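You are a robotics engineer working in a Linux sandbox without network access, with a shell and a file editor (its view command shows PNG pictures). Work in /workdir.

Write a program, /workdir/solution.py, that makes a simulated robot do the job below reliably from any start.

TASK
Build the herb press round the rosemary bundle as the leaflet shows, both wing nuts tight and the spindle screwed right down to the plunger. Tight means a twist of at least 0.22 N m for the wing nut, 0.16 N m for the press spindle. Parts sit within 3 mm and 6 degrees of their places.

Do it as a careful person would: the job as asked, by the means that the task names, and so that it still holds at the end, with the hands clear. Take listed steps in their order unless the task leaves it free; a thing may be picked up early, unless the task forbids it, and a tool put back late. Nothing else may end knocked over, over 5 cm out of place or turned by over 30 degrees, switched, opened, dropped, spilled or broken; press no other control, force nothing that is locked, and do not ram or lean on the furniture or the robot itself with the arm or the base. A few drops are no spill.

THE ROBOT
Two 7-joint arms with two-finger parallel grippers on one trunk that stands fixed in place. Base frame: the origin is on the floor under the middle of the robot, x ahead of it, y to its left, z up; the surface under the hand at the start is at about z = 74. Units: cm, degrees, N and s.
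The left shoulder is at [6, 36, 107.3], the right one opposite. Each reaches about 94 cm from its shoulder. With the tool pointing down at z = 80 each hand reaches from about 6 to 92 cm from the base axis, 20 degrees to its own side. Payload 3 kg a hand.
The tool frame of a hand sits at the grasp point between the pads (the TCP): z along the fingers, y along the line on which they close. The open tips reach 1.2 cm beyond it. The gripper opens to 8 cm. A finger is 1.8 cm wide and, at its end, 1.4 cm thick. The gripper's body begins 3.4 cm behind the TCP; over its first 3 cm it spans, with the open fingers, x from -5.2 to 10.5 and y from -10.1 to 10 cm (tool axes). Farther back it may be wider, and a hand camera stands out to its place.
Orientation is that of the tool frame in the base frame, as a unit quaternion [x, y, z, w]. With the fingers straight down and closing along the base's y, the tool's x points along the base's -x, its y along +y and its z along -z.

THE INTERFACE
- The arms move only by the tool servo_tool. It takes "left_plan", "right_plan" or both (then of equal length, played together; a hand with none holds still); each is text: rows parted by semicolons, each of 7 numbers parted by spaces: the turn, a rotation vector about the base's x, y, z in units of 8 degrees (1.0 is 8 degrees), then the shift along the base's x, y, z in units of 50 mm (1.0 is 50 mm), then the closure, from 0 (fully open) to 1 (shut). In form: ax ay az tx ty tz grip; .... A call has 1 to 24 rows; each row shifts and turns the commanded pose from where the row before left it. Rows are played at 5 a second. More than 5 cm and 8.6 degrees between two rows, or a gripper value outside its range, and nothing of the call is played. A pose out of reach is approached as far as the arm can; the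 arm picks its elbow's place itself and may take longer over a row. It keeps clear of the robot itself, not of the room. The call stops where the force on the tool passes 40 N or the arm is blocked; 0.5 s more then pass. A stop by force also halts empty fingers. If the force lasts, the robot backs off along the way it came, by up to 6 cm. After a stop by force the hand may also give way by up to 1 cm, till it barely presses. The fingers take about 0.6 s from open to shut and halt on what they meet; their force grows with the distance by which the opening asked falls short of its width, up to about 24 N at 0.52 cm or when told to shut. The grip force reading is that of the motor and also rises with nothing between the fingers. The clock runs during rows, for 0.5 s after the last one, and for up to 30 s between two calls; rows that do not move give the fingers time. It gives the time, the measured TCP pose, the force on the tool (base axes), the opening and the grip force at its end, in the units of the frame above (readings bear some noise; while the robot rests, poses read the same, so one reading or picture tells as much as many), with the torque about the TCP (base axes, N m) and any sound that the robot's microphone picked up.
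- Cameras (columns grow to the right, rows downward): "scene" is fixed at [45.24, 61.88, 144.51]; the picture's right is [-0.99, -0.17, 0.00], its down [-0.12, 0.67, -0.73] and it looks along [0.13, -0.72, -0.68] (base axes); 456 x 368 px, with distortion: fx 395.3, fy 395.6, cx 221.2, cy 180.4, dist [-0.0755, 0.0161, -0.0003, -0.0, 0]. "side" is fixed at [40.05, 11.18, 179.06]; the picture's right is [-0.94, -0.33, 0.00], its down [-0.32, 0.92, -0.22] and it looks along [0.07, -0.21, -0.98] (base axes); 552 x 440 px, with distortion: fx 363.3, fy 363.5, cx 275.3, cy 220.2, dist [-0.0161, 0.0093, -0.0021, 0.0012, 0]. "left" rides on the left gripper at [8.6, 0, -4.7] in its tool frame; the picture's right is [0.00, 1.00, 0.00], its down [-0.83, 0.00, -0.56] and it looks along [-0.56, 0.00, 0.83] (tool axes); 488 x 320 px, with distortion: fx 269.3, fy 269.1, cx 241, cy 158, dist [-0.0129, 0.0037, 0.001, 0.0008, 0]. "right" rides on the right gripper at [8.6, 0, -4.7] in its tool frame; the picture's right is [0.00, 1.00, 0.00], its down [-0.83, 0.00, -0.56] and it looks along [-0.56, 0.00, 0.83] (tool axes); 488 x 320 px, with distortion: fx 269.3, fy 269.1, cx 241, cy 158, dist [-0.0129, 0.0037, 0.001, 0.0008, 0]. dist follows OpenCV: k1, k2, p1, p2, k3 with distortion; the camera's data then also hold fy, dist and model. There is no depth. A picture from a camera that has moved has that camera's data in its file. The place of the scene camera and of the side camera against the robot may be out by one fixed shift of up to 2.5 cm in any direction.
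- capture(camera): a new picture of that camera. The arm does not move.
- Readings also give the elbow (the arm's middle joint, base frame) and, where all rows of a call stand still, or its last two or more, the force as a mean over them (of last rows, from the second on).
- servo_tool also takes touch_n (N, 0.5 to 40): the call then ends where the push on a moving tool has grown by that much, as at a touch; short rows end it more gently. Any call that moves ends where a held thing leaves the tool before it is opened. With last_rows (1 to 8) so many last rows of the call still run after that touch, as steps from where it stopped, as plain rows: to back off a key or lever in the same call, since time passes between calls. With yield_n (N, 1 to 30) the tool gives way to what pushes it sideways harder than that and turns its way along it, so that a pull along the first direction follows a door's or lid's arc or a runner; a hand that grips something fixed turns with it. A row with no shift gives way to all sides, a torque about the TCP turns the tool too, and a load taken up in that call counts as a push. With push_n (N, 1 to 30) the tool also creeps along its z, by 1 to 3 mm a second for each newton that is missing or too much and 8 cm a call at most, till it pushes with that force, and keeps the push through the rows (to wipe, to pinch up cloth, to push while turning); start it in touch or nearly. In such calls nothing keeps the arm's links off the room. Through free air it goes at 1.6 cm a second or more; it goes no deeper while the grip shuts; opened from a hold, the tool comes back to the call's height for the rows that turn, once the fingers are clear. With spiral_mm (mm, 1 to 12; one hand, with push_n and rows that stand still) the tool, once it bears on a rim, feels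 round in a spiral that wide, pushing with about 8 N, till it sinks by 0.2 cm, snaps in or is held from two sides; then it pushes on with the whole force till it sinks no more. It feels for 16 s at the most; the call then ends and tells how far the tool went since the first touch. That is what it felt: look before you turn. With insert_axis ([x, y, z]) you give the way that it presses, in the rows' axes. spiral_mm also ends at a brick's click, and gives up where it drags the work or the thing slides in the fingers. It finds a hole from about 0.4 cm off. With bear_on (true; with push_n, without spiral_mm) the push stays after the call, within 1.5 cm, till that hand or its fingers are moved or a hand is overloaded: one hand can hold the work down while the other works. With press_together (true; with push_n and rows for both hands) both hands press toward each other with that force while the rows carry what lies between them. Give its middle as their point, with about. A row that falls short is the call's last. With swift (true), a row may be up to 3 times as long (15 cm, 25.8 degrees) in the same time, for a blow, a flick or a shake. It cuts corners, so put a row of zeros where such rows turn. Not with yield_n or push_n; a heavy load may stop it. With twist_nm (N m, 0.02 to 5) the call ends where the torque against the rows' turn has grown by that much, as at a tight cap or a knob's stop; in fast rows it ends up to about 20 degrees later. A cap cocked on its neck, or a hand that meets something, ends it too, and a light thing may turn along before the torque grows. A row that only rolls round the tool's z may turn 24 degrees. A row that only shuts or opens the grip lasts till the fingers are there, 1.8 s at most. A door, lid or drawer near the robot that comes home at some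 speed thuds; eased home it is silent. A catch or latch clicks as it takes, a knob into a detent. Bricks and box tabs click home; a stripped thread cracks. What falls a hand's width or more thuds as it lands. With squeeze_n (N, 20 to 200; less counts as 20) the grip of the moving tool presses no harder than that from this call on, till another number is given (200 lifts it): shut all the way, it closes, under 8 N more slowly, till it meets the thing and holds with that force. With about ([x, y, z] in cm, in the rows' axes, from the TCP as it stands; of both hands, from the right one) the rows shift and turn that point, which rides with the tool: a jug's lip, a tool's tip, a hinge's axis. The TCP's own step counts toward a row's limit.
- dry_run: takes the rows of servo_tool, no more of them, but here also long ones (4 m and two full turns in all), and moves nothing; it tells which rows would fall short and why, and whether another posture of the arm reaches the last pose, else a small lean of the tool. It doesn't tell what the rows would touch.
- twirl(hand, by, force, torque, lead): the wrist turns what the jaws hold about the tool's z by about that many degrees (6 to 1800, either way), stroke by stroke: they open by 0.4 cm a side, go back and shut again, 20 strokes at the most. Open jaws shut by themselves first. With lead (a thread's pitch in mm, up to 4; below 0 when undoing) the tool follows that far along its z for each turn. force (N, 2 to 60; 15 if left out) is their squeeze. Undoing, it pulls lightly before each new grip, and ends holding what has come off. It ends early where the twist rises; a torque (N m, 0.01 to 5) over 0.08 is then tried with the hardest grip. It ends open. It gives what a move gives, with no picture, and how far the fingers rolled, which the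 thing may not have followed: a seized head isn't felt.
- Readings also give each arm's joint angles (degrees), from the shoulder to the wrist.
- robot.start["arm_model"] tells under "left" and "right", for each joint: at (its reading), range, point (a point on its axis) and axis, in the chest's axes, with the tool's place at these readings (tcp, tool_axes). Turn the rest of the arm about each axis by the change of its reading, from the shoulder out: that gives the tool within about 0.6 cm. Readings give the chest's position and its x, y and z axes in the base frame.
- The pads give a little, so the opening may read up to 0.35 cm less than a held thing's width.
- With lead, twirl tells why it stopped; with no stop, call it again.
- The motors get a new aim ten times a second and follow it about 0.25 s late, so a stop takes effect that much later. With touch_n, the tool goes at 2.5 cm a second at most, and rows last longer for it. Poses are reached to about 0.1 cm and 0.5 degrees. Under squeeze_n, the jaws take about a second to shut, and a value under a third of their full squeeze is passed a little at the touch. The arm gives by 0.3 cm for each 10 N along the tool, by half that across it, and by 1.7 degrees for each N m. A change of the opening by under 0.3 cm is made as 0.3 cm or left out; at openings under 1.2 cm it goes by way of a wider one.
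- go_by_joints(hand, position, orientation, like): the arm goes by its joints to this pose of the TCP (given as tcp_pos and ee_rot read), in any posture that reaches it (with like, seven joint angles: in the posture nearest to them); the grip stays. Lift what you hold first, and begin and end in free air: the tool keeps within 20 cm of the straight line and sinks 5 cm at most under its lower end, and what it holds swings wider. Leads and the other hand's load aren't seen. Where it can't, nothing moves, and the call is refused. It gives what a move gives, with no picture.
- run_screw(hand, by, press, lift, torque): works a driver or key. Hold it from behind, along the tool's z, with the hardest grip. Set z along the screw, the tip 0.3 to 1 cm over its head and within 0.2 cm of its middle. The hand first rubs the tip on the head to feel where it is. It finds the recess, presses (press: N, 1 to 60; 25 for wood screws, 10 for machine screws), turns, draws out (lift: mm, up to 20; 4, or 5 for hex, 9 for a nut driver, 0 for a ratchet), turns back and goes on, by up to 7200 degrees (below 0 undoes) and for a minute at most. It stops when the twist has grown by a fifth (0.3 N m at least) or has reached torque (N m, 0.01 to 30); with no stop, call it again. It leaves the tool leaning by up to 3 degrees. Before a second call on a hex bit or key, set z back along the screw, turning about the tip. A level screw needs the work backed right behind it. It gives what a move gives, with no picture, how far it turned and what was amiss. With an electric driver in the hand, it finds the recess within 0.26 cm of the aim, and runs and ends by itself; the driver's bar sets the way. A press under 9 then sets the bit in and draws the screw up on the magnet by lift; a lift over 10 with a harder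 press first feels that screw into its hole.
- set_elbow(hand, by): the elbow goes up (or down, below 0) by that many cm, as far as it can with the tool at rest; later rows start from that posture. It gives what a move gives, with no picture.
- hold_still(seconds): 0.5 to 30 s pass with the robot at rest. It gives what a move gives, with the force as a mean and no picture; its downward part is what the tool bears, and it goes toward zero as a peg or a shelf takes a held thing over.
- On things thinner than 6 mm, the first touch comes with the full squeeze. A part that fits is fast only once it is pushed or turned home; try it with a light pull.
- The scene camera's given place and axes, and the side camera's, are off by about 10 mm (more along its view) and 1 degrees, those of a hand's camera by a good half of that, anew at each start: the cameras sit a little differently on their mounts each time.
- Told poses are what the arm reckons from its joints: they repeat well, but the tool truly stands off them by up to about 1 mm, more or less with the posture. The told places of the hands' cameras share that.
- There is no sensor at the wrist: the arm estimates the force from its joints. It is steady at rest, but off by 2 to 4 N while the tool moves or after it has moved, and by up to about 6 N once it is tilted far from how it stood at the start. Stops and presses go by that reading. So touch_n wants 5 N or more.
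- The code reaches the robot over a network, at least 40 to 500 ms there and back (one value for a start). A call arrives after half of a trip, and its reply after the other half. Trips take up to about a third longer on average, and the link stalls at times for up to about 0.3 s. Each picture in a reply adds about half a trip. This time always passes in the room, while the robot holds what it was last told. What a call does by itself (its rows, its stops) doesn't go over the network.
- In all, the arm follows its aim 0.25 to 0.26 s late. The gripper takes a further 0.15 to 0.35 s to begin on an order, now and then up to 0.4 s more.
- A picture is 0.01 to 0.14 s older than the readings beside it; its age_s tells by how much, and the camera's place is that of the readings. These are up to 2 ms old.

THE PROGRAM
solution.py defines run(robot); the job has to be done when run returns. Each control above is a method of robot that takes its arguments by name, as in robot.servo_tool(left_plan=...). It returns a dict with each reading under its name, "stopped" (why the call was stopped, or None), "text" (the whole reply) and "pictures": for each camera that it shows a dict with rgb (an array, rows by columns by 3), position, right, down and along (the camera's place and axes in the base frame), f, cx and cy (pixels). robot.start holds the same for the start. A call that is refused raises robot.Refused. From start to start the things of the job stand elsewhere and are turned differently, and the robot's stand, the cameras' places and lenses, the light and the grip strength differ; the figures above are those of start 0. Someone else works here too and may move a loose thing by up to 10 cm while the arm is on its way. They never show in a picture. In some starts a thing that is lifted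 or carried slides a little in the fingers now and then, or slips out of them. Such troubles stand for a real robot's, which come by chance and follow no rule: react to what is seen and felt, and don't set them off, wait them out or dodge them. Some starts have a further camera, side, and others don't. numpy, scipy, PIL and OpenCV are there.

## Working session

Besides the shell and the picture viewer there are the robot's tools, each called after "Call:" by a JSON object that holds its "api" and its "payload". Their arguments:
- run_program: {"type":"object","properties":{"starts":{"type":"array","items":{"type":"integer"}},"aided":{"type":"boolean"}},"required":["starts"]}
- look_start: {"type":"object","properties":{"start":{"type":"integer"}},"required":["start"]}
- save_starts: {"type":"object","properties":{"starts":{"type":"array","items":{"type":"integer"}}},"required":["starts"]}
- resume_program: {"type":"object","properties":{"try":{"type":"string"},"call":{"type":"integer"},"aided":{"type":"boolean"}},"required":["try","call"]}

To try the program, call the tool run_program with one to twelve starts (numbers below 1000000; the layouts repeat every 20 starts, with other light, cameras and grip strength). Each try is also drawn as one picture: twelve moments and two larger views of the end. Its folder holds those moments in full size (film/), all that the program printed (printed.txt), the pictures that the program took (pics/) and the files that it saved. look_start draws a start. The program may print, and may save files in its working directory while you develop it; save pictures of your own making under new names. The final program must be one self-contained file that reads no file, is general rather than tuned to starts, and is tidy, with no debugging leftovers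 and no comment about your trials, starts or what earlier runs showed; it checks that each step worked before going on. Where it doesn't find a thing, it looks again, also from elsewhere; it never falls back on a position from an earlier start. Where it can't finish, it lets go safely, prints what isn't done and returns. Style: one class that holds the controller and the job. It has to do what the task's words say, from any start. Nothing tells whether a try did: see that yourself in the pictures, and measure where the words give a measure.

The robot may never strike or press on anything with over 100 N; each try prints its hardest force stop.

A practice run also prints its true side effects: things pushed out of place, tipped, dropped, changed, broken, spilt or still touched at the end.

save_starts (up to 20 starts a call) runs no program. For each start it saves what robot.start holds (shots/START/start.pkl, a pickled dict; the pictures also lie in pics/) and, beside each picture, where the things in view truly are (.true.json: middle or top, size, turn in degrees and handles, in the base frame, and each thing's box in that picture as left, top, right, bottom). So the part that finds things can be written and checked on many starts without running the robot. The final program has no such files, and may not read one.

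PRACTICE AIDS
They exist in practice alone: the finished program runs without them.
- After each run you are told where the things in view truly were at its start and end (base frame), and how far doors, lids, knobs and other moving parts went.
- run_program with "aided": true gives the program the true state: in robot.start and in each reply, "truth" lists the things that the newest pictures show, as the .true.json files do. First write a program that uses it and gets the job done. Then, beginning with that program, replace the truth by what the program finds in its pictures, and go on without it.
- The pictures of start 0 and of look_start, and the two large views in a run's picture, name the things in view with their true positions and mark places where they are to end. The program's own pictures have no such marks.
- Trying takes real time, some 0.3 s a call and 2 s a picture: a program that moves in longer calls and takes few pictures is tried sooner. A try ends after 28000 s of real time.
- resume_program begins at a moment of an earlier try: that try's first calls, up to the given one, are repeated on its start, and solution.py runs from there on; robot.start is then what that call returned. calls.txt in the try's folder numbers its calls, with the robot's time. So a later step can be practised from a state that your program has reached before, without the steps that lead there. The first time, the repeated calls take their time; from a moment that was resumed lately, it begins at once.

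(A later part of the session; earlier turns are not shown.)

```bash
cd /workdir && ls -la . src dev && cat src/10_head.py src/20_shapes.py
```

```text
.:
total 112
drwxr-xr-x  9 agent agent 4096 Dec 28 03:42 .
drwxr-xr-x 22 root  root  4096 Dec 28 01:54 ..
-rw-r--r--  1 agent agent  182 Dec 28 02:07 build.py
drwxr-xr-x  2 agent agent 4096 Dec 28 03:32 dev
-rw-r--r--  1 agent agent  724 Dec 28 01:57 dump.py
-rw-r--r--  1 agent agent  616 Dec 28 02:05 dv.py
-rw-r--r--  1 agent agent 2044 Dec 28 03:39 lab.py
-rw-r--r--  1 agent agent  772 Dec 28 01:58 mosaic.py
drwxr-xr-x  2 agent agent 4096 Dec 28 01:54 pics
drwxr-xr-x 30 agent agent 4096 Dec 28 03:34 runs
drwxr-xr-x 22 agent agent 4096 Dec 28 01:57 shots
-rw-r--r--  1 agent agent  356 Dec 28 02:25 show.py
-rw-r--r--  1 agent agent 9802 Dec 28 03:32 solution.py
drwxr-xr-x  2 agent agent 4096 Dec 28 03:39 src
drwxr-xr-x  3 agent agent 4096 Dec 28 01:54 start0
-rw-r--r--  1 agent agent 1282 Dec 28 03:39 t1.py
-rw-r--r--  1 agent agent  305 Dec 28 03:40 t2.py
-rw-r--r--  1 agent agent 1797 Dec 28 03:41 t3.py
-rw-r--r--  1 agent agent 1085 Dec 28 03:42 t4.py
-rw-r--r--  1 agent agent 2337 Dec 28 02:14 t_ba.py
-rw-r--r--  1 agent agent  744 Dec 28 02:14 t_cal.py
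-rw-r--r--  1 agent agent 4954 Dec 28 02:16 t_dim.py
drwxr-xr-x  2 agent agent 4096 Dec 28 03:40 v

dev:
total 64
drwxr-xr-x 2 agent agent 4096 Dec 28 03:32 .
drwxr-xr-x 9 agent agent 4096 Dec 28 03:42 ..
-rw-r--r-- 1 agent agent 3143 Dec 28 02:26 base0.py
-rw-r--r-- 1 agent agent 1348 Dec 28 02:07 collect1.py
-rw-r--r-- 1 agent agent 3083 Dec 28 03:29 collect2.py
-rw-r--r-- 1 agent agent 4196 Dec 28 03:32 collect3.py
-rw-r--r-- 1 agent agent 2768 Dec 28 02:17 exp1.py
-rw-r--r-- 1 agent agent  925 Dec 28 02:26 exp2.py
-rw-r--r-- 1 agent agent  937 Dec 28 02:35 exp3.py
-rw-r--r-- 1 agent agent 1808 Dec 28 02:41 exp4.py
-rw-r--r-- 1 agent agent 1935 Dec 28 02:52 exp5.py
-rw-r--r-- 1 agent agent 2252 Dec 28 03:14 exp6.py
-rw-r--r-- 1 agent agent  126 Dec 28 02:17 quiet.py
-rw-r--r-- 1 agent agent 5072 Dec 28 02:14 vis0.py

src:
total 40
drwxr-xr-x 2 agent agent  4096 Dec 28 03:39 .
drwxr-xr-x 9 agent agent  4096 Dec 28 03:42 ..
-rw-r--r-- 1 agent agent  2413 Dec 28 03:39 10_head.py
-rw-r--r-- 1 agent agent  5421 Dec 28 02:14 20_shapes.py
-rw-r--r-- 1 agent agent  1582 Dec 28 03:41 25_parts.py
-rw-r--r-- 1 agent agent 13342 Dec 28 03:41 30_vision.py
"""Builds the herb press round the rosemary bundle, in the order of its leaflet.

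Lengths are in cm and angles in degrees. Poses are 4 x 4 matrices in the robot's base frame,
unless a name says that they are relative to the tool or to the press.
"""
import re
from itertools import combinations
from types import SimpleNamespace as Record

import cv2
import numpy as np
from scipy.optimize import least_squares
from scipy.spatial.transform import Rotation

HANDS = ("left", "right")
X, Y, Z = np.eye(3)


def unit(v):
    v = np.asarray(v, float)
    return v / np.maximum(np.linalg.norm(v, axis=-1, keepdims=True), 1e-9)


def pose(at=(0, 0, 0), turn=(0, 0, 0)):
    """The pose at a point, turned by a rotation vector or a rotation matrix."""
    turn = np.asarray(turn, float)
    out = np.eye(4)
    out[:3, :3] = turn if turn.ndim == 2 else cv2.Rodrigues(np.radians(turn))[0]
    out[:3, 3] = at
    return out


def frame(at, z, x):
    """The pose at a point with the given z axis and its x axis as near to x as can be."""
    z = unit(z)
    x = unit(x - z * np.dot(x, z))
    return pose(at, np.column_stack([x, np.cross(z, x), z]))


def inverse(a):
    return pose(-a[:3, :3].T @ a[:3, 3], a[:3, :3].T)


def apply(a, points):
    return np.asarray(points, float) @ a[:3, :3].T + a[:3, 3]


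def shifted(a, by):
    return pose(a[:3, 3] + by, a[:3, :3])


def turned(a, turn, about):
    """The pose turned about a point by a rotation vector."""
    return pose(about, turn) @ pose(-np.asarray(about, float)) @ a


def turn_between(a, b):
    return Rotation.from_matrix(b[:3, :3] @ a[:3, :3].T).as_rotvec(degrees=True)


def heading(angle):
    angle = np.radians(angle)
    return np.stack([np.cos(angle), np.sin(angle), np.zeros_like(angle)], axis=-1)


def bearing(v):
    return np.degrees(np.arctan2(v[1], v[0]))


def angle_between(u, v):
    return np.degrees(np.arccos(np.clip(np.dot(unit(u), unit(v)), -1, 1)))


def wrap(angle, period=360.0):
    return (angle + period / 2) % period - period / 2


def hand_down(at, yaw=0.0):
    """The tool pointing down; at yaw 0 its camera is on the robot's side."""
    return frame(at, -Z, -heading(yaw))


def swing_twist(tool):
    """Splits a tool's orientation into its lean from straight down and its yaw."""
    z = tool[:3, 2]
    lean = unit(np.cross(-Z, z)) * angle_between(-Z, z)
    return lean, bearing(-(pose(turn=-lean) @ tool)[:3, 0])


def loop_samples(corners, gap):
    """Evenly spread points along a closed polygon, with the direction of the polygon at each."""
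    sides = np.roll(corners, -1, axis=0) - corners
    lengths = np.linalg.norm(sides, axis=1)
    ends = np.cumsum(lengths)
    count = max(int(ends[-1] / gap), 10)
    along = (np.arange(count) + 0.5) * ends[-1] / count
    k = np.searchsorted(ends, along)
    return corners[k] + sides[k] * (1 - (ends[k] - along) / lengths[k])[:, None], unit(sides[k])


def circle(radius, count=96, start=0.0):
    return radius * heading(start + np.arange(count) * 360.0 / count)[:, :2]


def rounded_box(half_x, half_y, radius):
    signs = np.repeat([[1, 1], [-1, 1], [-1, -1], [1, -1]], 6, axis=0)
    return circle(radius, 24, 7.5) + signs * [half_x - radius, half_y - radius]


def solid(colour, section, z0, z1, bore=0.0, place=None, gap=0.3):
    """A prism along z over a convex outline, or a cylinder where the section is a radius; it may be bored."""
    place = np.eye(4) if place is None else place
    radius = section if np.isscalar(section) else 0.0
    outline = circle(radius) if radius else np.array(section, float)
    normals = unit((np.roll(outline, -1, axis=0) - outline) @ [[0, -1], [1, 0]])
    loops = [outline] + ([circle(bore)] if bore else [])
    edges = [loop_samples(np.column_stack([loop, np.full(len(loop), z)]), gap) for loop in loops for z in (z0, z1)]
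    rim = loop_samples(np.column_stack([outline, np.zeros(len(outline))]), 2 * gap)[0]
    levels = np.linspace(z0, z1, 2 * int((z1 - z0) / gap / 2 + 1) + 1)[1::2]
    inner = rim.mean(axis=0) + bore * unit(rim)
    shares = np.linspace(0, 1, 2 * int(np.linalg.norm(rim - inner, axis=1).min() / gap / 2 + 1) + 1)[1::2]
    skin = [rim + Z * z for z in levels] + [inner + (rim - inner) * s + Z * z for s in shares for z in (z0, z1)]
    return Record(colour=colour, place=place, back=inverse(place), radius=radius, bore=bore, z0=z0, z1=z1, gap=gap,
                  normals=normals, offsets=(normals * outline).sum(axis=1), skin=apply(place, np.vstack(skin)),
                  points=apply(place, np.vstack([e[0] for e in edges])),
                  tangents=np.vstack([e[1] for e in edges]) @ place[:3, :3].T)


def block(x0, x1, y0, y1, z0, z1):
    return solid("any", [(x0, y0), (x1, y0), (x1, y1), (x0, y1)], z0, z1, gap=1.0)


def cylinder_span(start, way, radius):
    a = np.maximum((way[:, :2] ** 2).sum(axis=1), 1e-12)
    b = (start[:, :2] * way[:, :2]).sum(axis=1)
    root = np.sqrt(np.maximum(b * b - a * ((start[:, :2] ** 2).sum(axis=1) - radius ** 2), 0))
    return (-b - root) / a, (-b + root) / a


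def hidden(solids, points, eye, grow=-0.03):
    """Tells which points lie behind or inside the solids, seen from the eye."""
    out = np.zeros(len(points), bool)
    for s in solids:
        start = apply(s.back, points)
        way = apply(s.back, eye) - start
        way[np.abs(way) < 1e-9] = 1e-9
        low, high = (s.z0 - grow - start[:, 2]) / way[:, 2], (s.z1 + grow - start[:, 2]) / way[:, 2]
        enter, leave = np.maximum(np.minimum(low, high), 0), np.minimum(np.maximum(low, high), 1)
        if s.radius:
            near, far = cylinder_span(start, way, s.radius + grow)
        else:
            rate = way[:, :2] @ s.normals.T + 1e-12
            cross = (s.offsets + grow - start[:, :2] @ s.normals.T) / rate
            near, far = np.where(rate < 0, cross, -1).max(axis=1), np.where(rate > 0, cross, 2).min(axis=1)
        enter, leave = np.maximum(enter, near), np.minimum(leave, far)
        inside = leave - enter
        if s.bore:
            near, far = cylinder_span(start, way, max(s.bore - grow, 0))
            inside -= np.maximum(np.minimum(leave, far) - np.maximum(enter, near), 0)
        out |= inside > 1e-4
    return out


def contour(solids, eye):
    """The edges and outlines of solids that the eye can see: points and their tangents."""
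    points, tangents = [s.points for s in solids], [s.tangents for s in solids]
    for s in solids:
        local = apply(s.back, eye)
        far = np.hypot(*local[:2])
        if s.radius and far > 1.2 * s.radius and s.z1 - s.z0 > s.gap:
            levels = np.arange(s.z0 + s.gap / 2, s.z1, s.gap)
            for side in (-1, 1):
                foot = s.radius * heading(bearing(local) + side * np.degrees(np.arccos(s.radius / far)))
                points.append(apply(s.place, foot + np.outer(levels, Z)))
                tangents.append(np.tile(s.place[:3, 2], (len(levels), 1)))
    points, tangents = np.vstack(points), np.vstack(tangents)
    seen = ~hidden(solids, points, eye)
    return points[seen], tangents[seen]


def project(view, points):
    """Pixels and depths of points of the base frame."""
    local = (points - view.eye[:3, 3]) @ view.eye[:3, :3]
    depth = local[..., 2]
    x, y = (np.clip(local[..., k] / np.maximum(depth, 1e-3), -1.6, 1.6) for k in (0, 1))
    k1, k2, p1, p2, k3 = view.dist
    r2 = x * x + y * y
    gain = 1 + r2 * (k1 + r2 * (k2 + r2 * k3))
    u = x * gain + 2 * p1 * x * y + p2 * (r2 + 2 * x * x)
    v = y * gain + 2 * p2 * x * y + p1 * (r2 + 2 * y * y)
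    return np.stack([u, v], axis=-1) * view.focal + view.centre, depth


def sample(image, pixels):
    """The image's values at an array of pixels, which has two leading dimensions."""
    return cv2.remap(image, pixels.astype(np.float32), None, cv2.INTER_LINEAR, borderMode=cv2.BORDER_REPLICATE)
```

```bash
cd /workdir && cat src/25_parts.py src/30_vision.py
```

```text
def wing(turn):
    outline = [(0.7, 0.12), (1.41, 0.39), (2.0, 1.4), (1.76, 2.18), (1.13, 2.1), (0.7, 1.05)]
    return solid("steel", outline, -0.18, 0.18, place=pose(turn=Z * turn) @ pose(turn=X * 90), gap=0.15)


def pair(colour, radius, z0, z1, gap):
    return [solid(colour, radius, z0, z1, place=pose(X * x), gap=gap) for x in (-ROD_SPREAD, ROD_SPREAD)]


TABLE = 74.0
BOARD = 0.8
ROD_SPREAD = 7.8
SHAPES = {
    "base": [solid("teal", rounded_box(10, 6.4, 1.5), 0, 1.5, gap=0.5), solid("teal", 5.85, 1.5, 2.1, 5.2, gap=0.5),
             *pair("steel", 0.38, 1.5, 14.9, 0.4)],
    "pan": [solid("steel", 5.1, 0, 3.2, 4.8, gap=0.4), solid("steel", 4.8, 0, 0.4, gap=0.6), solid("steel", 0.4, 0.4, 1.4)],
    "disc": [solid("white", 3.0, 0, 2.1, 2.55), solid("white", 2.55, 0, 1.2, 0.43)],
    "tube": [solid("steel", 2.5, 0, 6, 2.2)],
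    "bundle": [solid("green", 2.05, 0, 4.5), solid("green", 1.57, 4.5, 5)],
    "plunger": [solid("red", 2.15, 0, 0.8), solid("red", 0.9, 0.8, 3.4)],
    "sleeve": [solid("black", 0.95, 0, 11, 0.45)],
    "crossbar": [solid("brown", rounded_box(9.5, 1.6, 0.55), 0, 1.4, 0.6), solid("brass", 1.3, 1.4, 1.8, 0.72, gap=0.2),
                 *pair("black", 0.43, 1.35, 1.4, 0.2)],
    "nut": [solid("steel", 0.82, 0, 1.2, 0.38, gap=0.15), wing(0), wing(180)],
    "spindle": [solid("steel", 0.5, 0, 6.65, gap=0.2), solid("black", circle(2.3, 6, 30), 6.65, 8.2, gap=0.2)],
    "left board": [solid("wood", rounded_box(13.5, 15.5, 0.05), 0, 0.8, gap=1.0)],
    "right board": [solid("wood", rounded_box(13.5, 15.5, 0.05), 0, 0.8, gap=1.0)],
}


CAMERA = frame([8.6, 0, -4.7], [-0.5625, 0, 0.8268], Y)


def fingers(width):
    """The two fingers at an opening, in the tool's frame."""
    spans = [sorted((side * (width / 2 + inner), side * (width / 2 + outer))) for inner, outer in ((0, 1.45), (0.3, 2.7))
             for side in (-1, 1)]
    return [block(-0.95, 0.95, *span, -0.7, 1.2) for span in spans[:2]] + [block(-1.1, 1.1, *span, -3.4, -0.7) for span in spans[2:]]


def pad_edges():
    """The tip and side edges of the open pads, in the tool's frame: points and tangents."""
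    tips = [(0.9, side * y, 0.984) for side in (-1, 1) for y in np.linspace(4.2, 4.75, 6)]
    sides = [(0.9, side * 4.947, z) for side in (-1, 1) for z in np.linspace(-0.4, 0.8, 7)]
    return np.array(tips + sides), np.array([Y] * len(tips) + [Z] * len(sides))


def make_view(picture, hand, width):
    """A hand camera's picture, with the pose of the tool that took it."""
    axes = np.column_stack([picture["right"], picture["down"], picture["along"]])
    told = pose(picture["position"], Rotation.from_matrix(axes).as_matrix())
    image = cv2.GaussianBlur(picture["rgb"].astype(np.float32), (0, 0), 0.7)
    return Record(hand=hand, tool=told @ inverse(CAMERA), eye=told, width=width, fingers=fingers(width), rgb=picture["rgb"], image=image,
                  focal=np.array([picture["f"], picture.get("fy", picture["f"])]),
                  centre=np.array([picture["cx"], picture["cy"]]), dist=np.array(picture.get("dist", np.zeros(5)), float))


def rays(view, pixels):
    """The directions of pixels in the camera's frame."""
    matrix = np.array([[view.focal[0], 0, view.centre[0]], [0, view.focal[1], view.centre[1]], [0, 0, 1]])
    flat = cv2.undistortPoints(np.asarray(pixels, float)[:, None], matrix, view.dist)[:, 0]
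    return unit(np.column_stack([flat, np.ones(len(flat))]))


def features(view):
    """Rays and descriptors of the distinct spots in a picture, without those on the fingers."""
    grey = cv2.normalize(view.image.mean(axis=2), None, 0, 255, cv2.NORM_MINMAX).astype(np.uint8)
    spots, codes = cv2.SIFT_create(700, contrastThreshold=0.015, enable_precise_upscale=True).detectAndCompute(grey, None)
    if len(spots) < 2:
        return Record(rays=np.zeros((0, 3)), codes=np.zeros((0, 128)), sizes=np.zeros(0))
    ways = rays(view, [spot.pt for spot in spots])
    free = ~hidden(view.fingers, apply(CAMERA, 30 * ways), CAMERA[:3, 3], grow=1.0)
    return Record(rays=ways[free], codes=np.sqrt(codes / codes.sum(axis=1, keepdims=True))[free],
                  sizes=np.array([spot.size for spot in spots])[free])


def skew_error(a, b, baseline):
    """By how many pixels two rays from the ends of a baseline miss each other."""
    across_a, across_b = np.cross(baseline, a), np.cross(baseline, b)
    return 270 * (across_a * b).sum(axis=-1) / np.sqrt((across_a ** 2).sum(axis=-1) + (across_b ** 2).sum(axis=-1) + 1e-9)


def ray_depths(a, b, gap):
    """How far along two rays, whose starts lie a gap apart, they come nearest."""
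    cosine, along_a, along_b = (a * b).sum(axis=-1), (a * gap).sum(axis=-1), (b * gap).sum(axis=-1)
    sine2 = np.maximum(1 - cosine ** 2, 1e-9)
    return (along_a - cosine * along_b) / sine2, (cosine * along_a - along_b) / sine2


def pair_features(views, found, mount, band, ratio):
    """The spots that two views share: the views' numbers, the rays and the spot's size."""
    pairs = []
    for i, j in combinations(range(len(views)), 2):
        one, other = views[i].tool @ mount, views[j].tool @ mount
        gap = other[:3, 3] - one[:3, 3]
        if np.linalg.norm(gap) < 5 or min(len(found[i].rays), len(found[j].rays)) < 2:
            continue
        unlike = np.sqrt(np.maximum(2 - 2 * found[i].codes @ found[j].codes.T, 0))
        p, q = np.nonzero(unlike < 0.62)
        a, b = found[i].rays[p] @ one[:3, :3].T, found[j].rays[q] @ other[:3, :3].T
        possible = (np.abs(skew_error(a, b, unit(gap))) < band) & (np.min(ray_depths(a, b, gap), axis=0) > 10)
        table = np.full(unlike.shape, 0.62)
        table[p[possible], q[possible]] = unlike[p[possible], q[possible]]
        best, second = np.partition(table, 1, axis=1)[:, :2].T
        partner = table.argmin(axis=1)
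        for k in np.nonzero((best < ratio * second) & (table.argmin(axis=0)[partner] == np.arange(len(best))))[0]:
            pairs.append((i, j, found[i].rays[k], found[j].rays[partner[k]], max(found[i].sizes[k], found[j].sizes[partner[k]])))
    return [np.array(column) for column in zip(*pairs)]


def calibrate(views):
    """Finds how a camera sits on its hand, and the points in space that its views share."""
    found = [features(view) for view in views]
    tools = np.array([view.tool for view in views])
    change = np.zeros(6)

    def lines(trial):
        eyes = tools @ CAMERA @ pose(trial[:3], trial[3:])
        return (np.einsum("nij,nj->ni", eyes[first, :3, :3], a), np.einsum("nij,nj->ni", eyes[second, :3, :3], b),
                eyes[first, :3, 3], eyes[second, :3, 3] - eyes[first, :3, 3])

    def misses(trial):
        u, v, _, gap = lines(trial)
        return np.concatenate([skew_error(u, v, unit(gap)) / np.sqrt(1 + (sizes / 5) ** 2), 0.5 * trial])

    for band, ratio, scales in ((14, 0.72, (3, 1)), (2.5, 0.85, (1, 0.4))):
        pairs = pair_features(views, found, CAMERA @ pose(change[:3], change[3:]), band, ratio)
        if not pairs:
            return CAMERA, np.zeros((0, 3))
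        first, second, a, b, sizes = pairs
        for scale in scales:
            change = least_squares(misses, change, loss="cauchy", f_scale=scale, max_nfev=20).x
    u, v, start, gap = lines(change)
    sharp = (np.abs(misses(change)[:-6]) < 0.7) & ((u * v).sum(axis=1) < 0.985)
    return CAMERA @ pose(change[:3], change[3:]), (start + u * ray_depths(u, v, gap)[0][:, None])[sharp]


def make_part(kind, at):
    solids = SHAPES[kind]
    points = np.vstack([s.points for s in solids])
    middle = (points.min(axis=0) + points.max(axis=0)) / 2
    return Record(kind=kind, solids=solids, pose=at, middle=middle, radius=np.linalg.norm(points - middle, axis=1).max())


def centre(part):
    return apply(part.pose, part.middle)


def in_sight(view, points, others=()):
    """Tells which points of the base frame the picture shows, with the fingers and other parts in the way."""
    eye = view.eye[:3, 3]
    pixels, depth = project(view, points)
    seen = (depth > 3) & (pixels > 3).all(axis=1) & (pixels < np.array(view.image.shape[1::-1]) - 4).all(axis=1)
    if not seen.any():
        return seen
    back = inverse(view.tool)
    seen[seen] = ~hidden(view.fingers, apply(back, points[seen]), apply(back, eye), grow=0.15)
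    for other in others:
        gap, way = centre(other) - eye, points - eye
        share = np.clip(way @ gap / (way ** 2).sum(axis=1), 0, 1)
        near = seen & (np.linalg.norm(way * share[:, None] - gap, axis=1) < other.radius)
        if near.any():
            back = inverse(other.pose)
            seen[near] = ~hidden(other.solids, apply(back, points[near]), apply(back, eye), grow=-0.03)
    return seen


def visible_edges(view, part, others):
    """The part's edge points that a view shows, and their tangents, in the part's frame."""
    points, tangents = contour(part.solids, apply(inverse(part.pose), view.eye[:3, 3]))
    world = apply(part.pose, points)
    broadside = np.abs((unit(world - view.eye[:3, 3]) * (tangents @ part.pose[:3, :3].T)).sum(axis=1)) < 0.92
    seen = broadside & in_sight(view, world, [other for other in others if other is not part])
    return points[seen], tangents[seen]


def match_edges(view, at, points, tangents, reach):
    """Looks across each edge point of a part at a pose for the picture's edge within some pixels."""
    world = apply(at, points)
    pixels = project(view, world)[0]
    along = unit(project(view, world + 0.02 * tangents @ at[:3, :3].T)[0] - pixels)
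    across = along @ [[0, 1], [-1, 0]]
    steps = np.arange(-2 * reach - 2, 2 * reach + 2.01, 0.5)
    line = pixels[:, None] + across[:, None] * steps[:, None]
    before, middle, after = (sample(view.image, line + along[:, None] * k) for k in (-1.2, 0, 1.2))
    profile = (before + middle + after) / 3
    slope = np.linalg.norm(profile[:, 2:] - profile[:, :-2], axis=2)
    drift = np.linalg.norm(after - before, axis=2)[:, 2:-2] / 2.4
    strength = np.maximum(slope[:, 1:-1] - drift, 0) / (profile[:, 2:-2].mean(axis=2) + 25)
    peaks = (slope[:, 1:-1] >= slope[:, :-2]) & (slope[:, 1:-1] > slope[:, 2:])
    merit = peaks * np.sqrt(strength) * np.exp(-0.5 * (steps[2:-2] / reach) ** 2)
    row, k = np.arange(len(points)), merit.argmax(axis=1)
    low, top, high = slope[row, k], slope[row, k + 1], slope[row, k + 2]
    offset = steps[k + 2] + 0.25 * np.clip((low - high) / np.minimum(low - 2 * top + high, -1e-9), -2, 2)
    weight = peaks[row, k] * strength[row, k] ** 2 / (strength[row, k] ** 2 + 0.04 ** 2)
    pull = np.stack([((project(view, world + 0.01 * axis)[0] - pixels) * across).sum(axis=1) / 0.01 for axis in np.eye(3)], axis=1)
    return Record(world=world, pixels=pixels, offset=offset, weight=weight, pull=pull)


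def levers(match, axes):
    """How a shift and a turn in the given axes move each matched point across its edge."""
    pull = match.pull @ axes[:3, :3]
    return np.hstack([pull, np.radians(np.cross(apply(inverse(axes), match.world), pull))])


def trust(match, reach):
    return match.weight / (1 + (match.offset / (0.6 * reach)) ** 2) / (0.7 * reach) ** 2


def fit_pose(part, views, slack, others=(), axes=None, reaches=(4, 3, 2, 1.5, 1, 1)):
    """Moves a part onto its edges in the views, held by a slack in each of six ways; returns the share of edges met."""
    axes = pose(centre(part)) if axes is None else axes
    stiffness, moved, matches = 1 / np.square(slack), np.zeros(6), []
    for count, reach in enumerate(reaches):
        if count % 3 == 0:
            edges = [(view, *visible_edges(view, part, others)) for view in views]
        matches = [match_edges(view, part.pose, points, tangents, reach) for view, points, tangents in edges if len(points)]
        system, force = np.diag(stiffness), -stiffness * moved
        for match in matches:
            rows, weights = levers(match, axes), trust(match, reach)
            system += rows.T @ (rows * weights[:, None])
            force += rows.T @ (weights * match.offset)
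        step = np.linalg.solve(system, force)
        moved += step
        part.pose = axes @ pose(step[:3], step[3:]) @ inverse(axes) @ part.pose
    met = np.concatenate([np.zeros(0)] + [match.weight * np.exp(-0.5 * (match.offset / 0.9) ** 2) for match in matches])
    return met.sum() / max(len(met), 25)


def fit_mounts(parts, views, mounts, reaches=(2.5, 2, 1.5, 1.5, 1, 1, 1)):
    """Adjusts the cameras' mounts together with the parts' poses until all views agree."""
    size = 6 * (len(parts) + len(HANDS))
    stiffness = 1 / np.square(np.concatenate([[1, 1, 1, 10, 10, 10]] * len(parts) + [[0.3] * 6] * len(HANDS)))
    edges = [(view, k, *visible_edges(view, part, parts)) for view in views for k, part in enumerate(parts)]
    for reach in reaches:
        system, force = np.diag(stiffness), np.zeros(size)
        for view, k, points, tangents in edges:
            if len(points):
                match = match_edges(view, parts[k].pose, points, tangents, reach)
                rows = np.hstack([levers(match, pose(centre(parts[k]))), -levers(match, view.eye)])
                weights = trust(match, reach)
                cells = np.concatenate([6 * k + np.arange(6), 6 * (len(parts) + HANDS.index(view.hand)) + np.arange(6)])
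                system[np.ix_(cells, cells)] += rows.T @ (rows * weights[:, None])
                force[cells] += rows.T @ (weights * match.offset)
        for view in views:
            if view.width > 7.9:
                match = match_edges(view, view.tool, *pad_edges(), 2 * reach)
                rows, weights = -levers(match, view.eye), 4 * trust(match, 2 * reach)
                cells = 6 * (len(parts) + HANDS.index(view.hand)) + np.arange(6)
                system[np.ix_(cells, cells)] += rows.T @ (rows * weights[:, None])
                force[cells] += rows.T @ (weights * match.offset)
        steps = np.linalg.solve(system, force).reshape(-1, 6)
        for part, step in zip(parts, steps):
            part.pose = shifted(turned(part.pose, step[3:], centre(part)), step[:3])
        for hand, step in zip(HANDS, steps[len(parts):]):
            mounts[hand] = mounts[hand] @ pose(step[:3], step[3:])
        for view in views:
            view.eye = view.tool @ mounts[view.hand]


def table_white(views):
    """The colour in which a camera shows the bare table."""
    grid = np.array([(x, y, TABLE) for x in np.arange(45, 92, 2.0) for y in np.arange(-56, 57, 2.0)])
    colours = np.vstack([sample(view.image, project(view, grid[None])[0])[0][in_sight(view, grid)] for view in views])
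    return np.median(colours[colours[:, 2] >= np.percentile(colours[:, 2], 65)], axis=0)


def tints(colours, white):
    """Redness, yellowness and brightness against the table's white, all as logarithms."""
    red, green, blue = np.moveaxis(np.log(np.maximum(colours, 0) / white + 0.06), -1, 0)
    return np.stack([red - green, green - blue, (red + green + blue) / 3], axis=-1)
```

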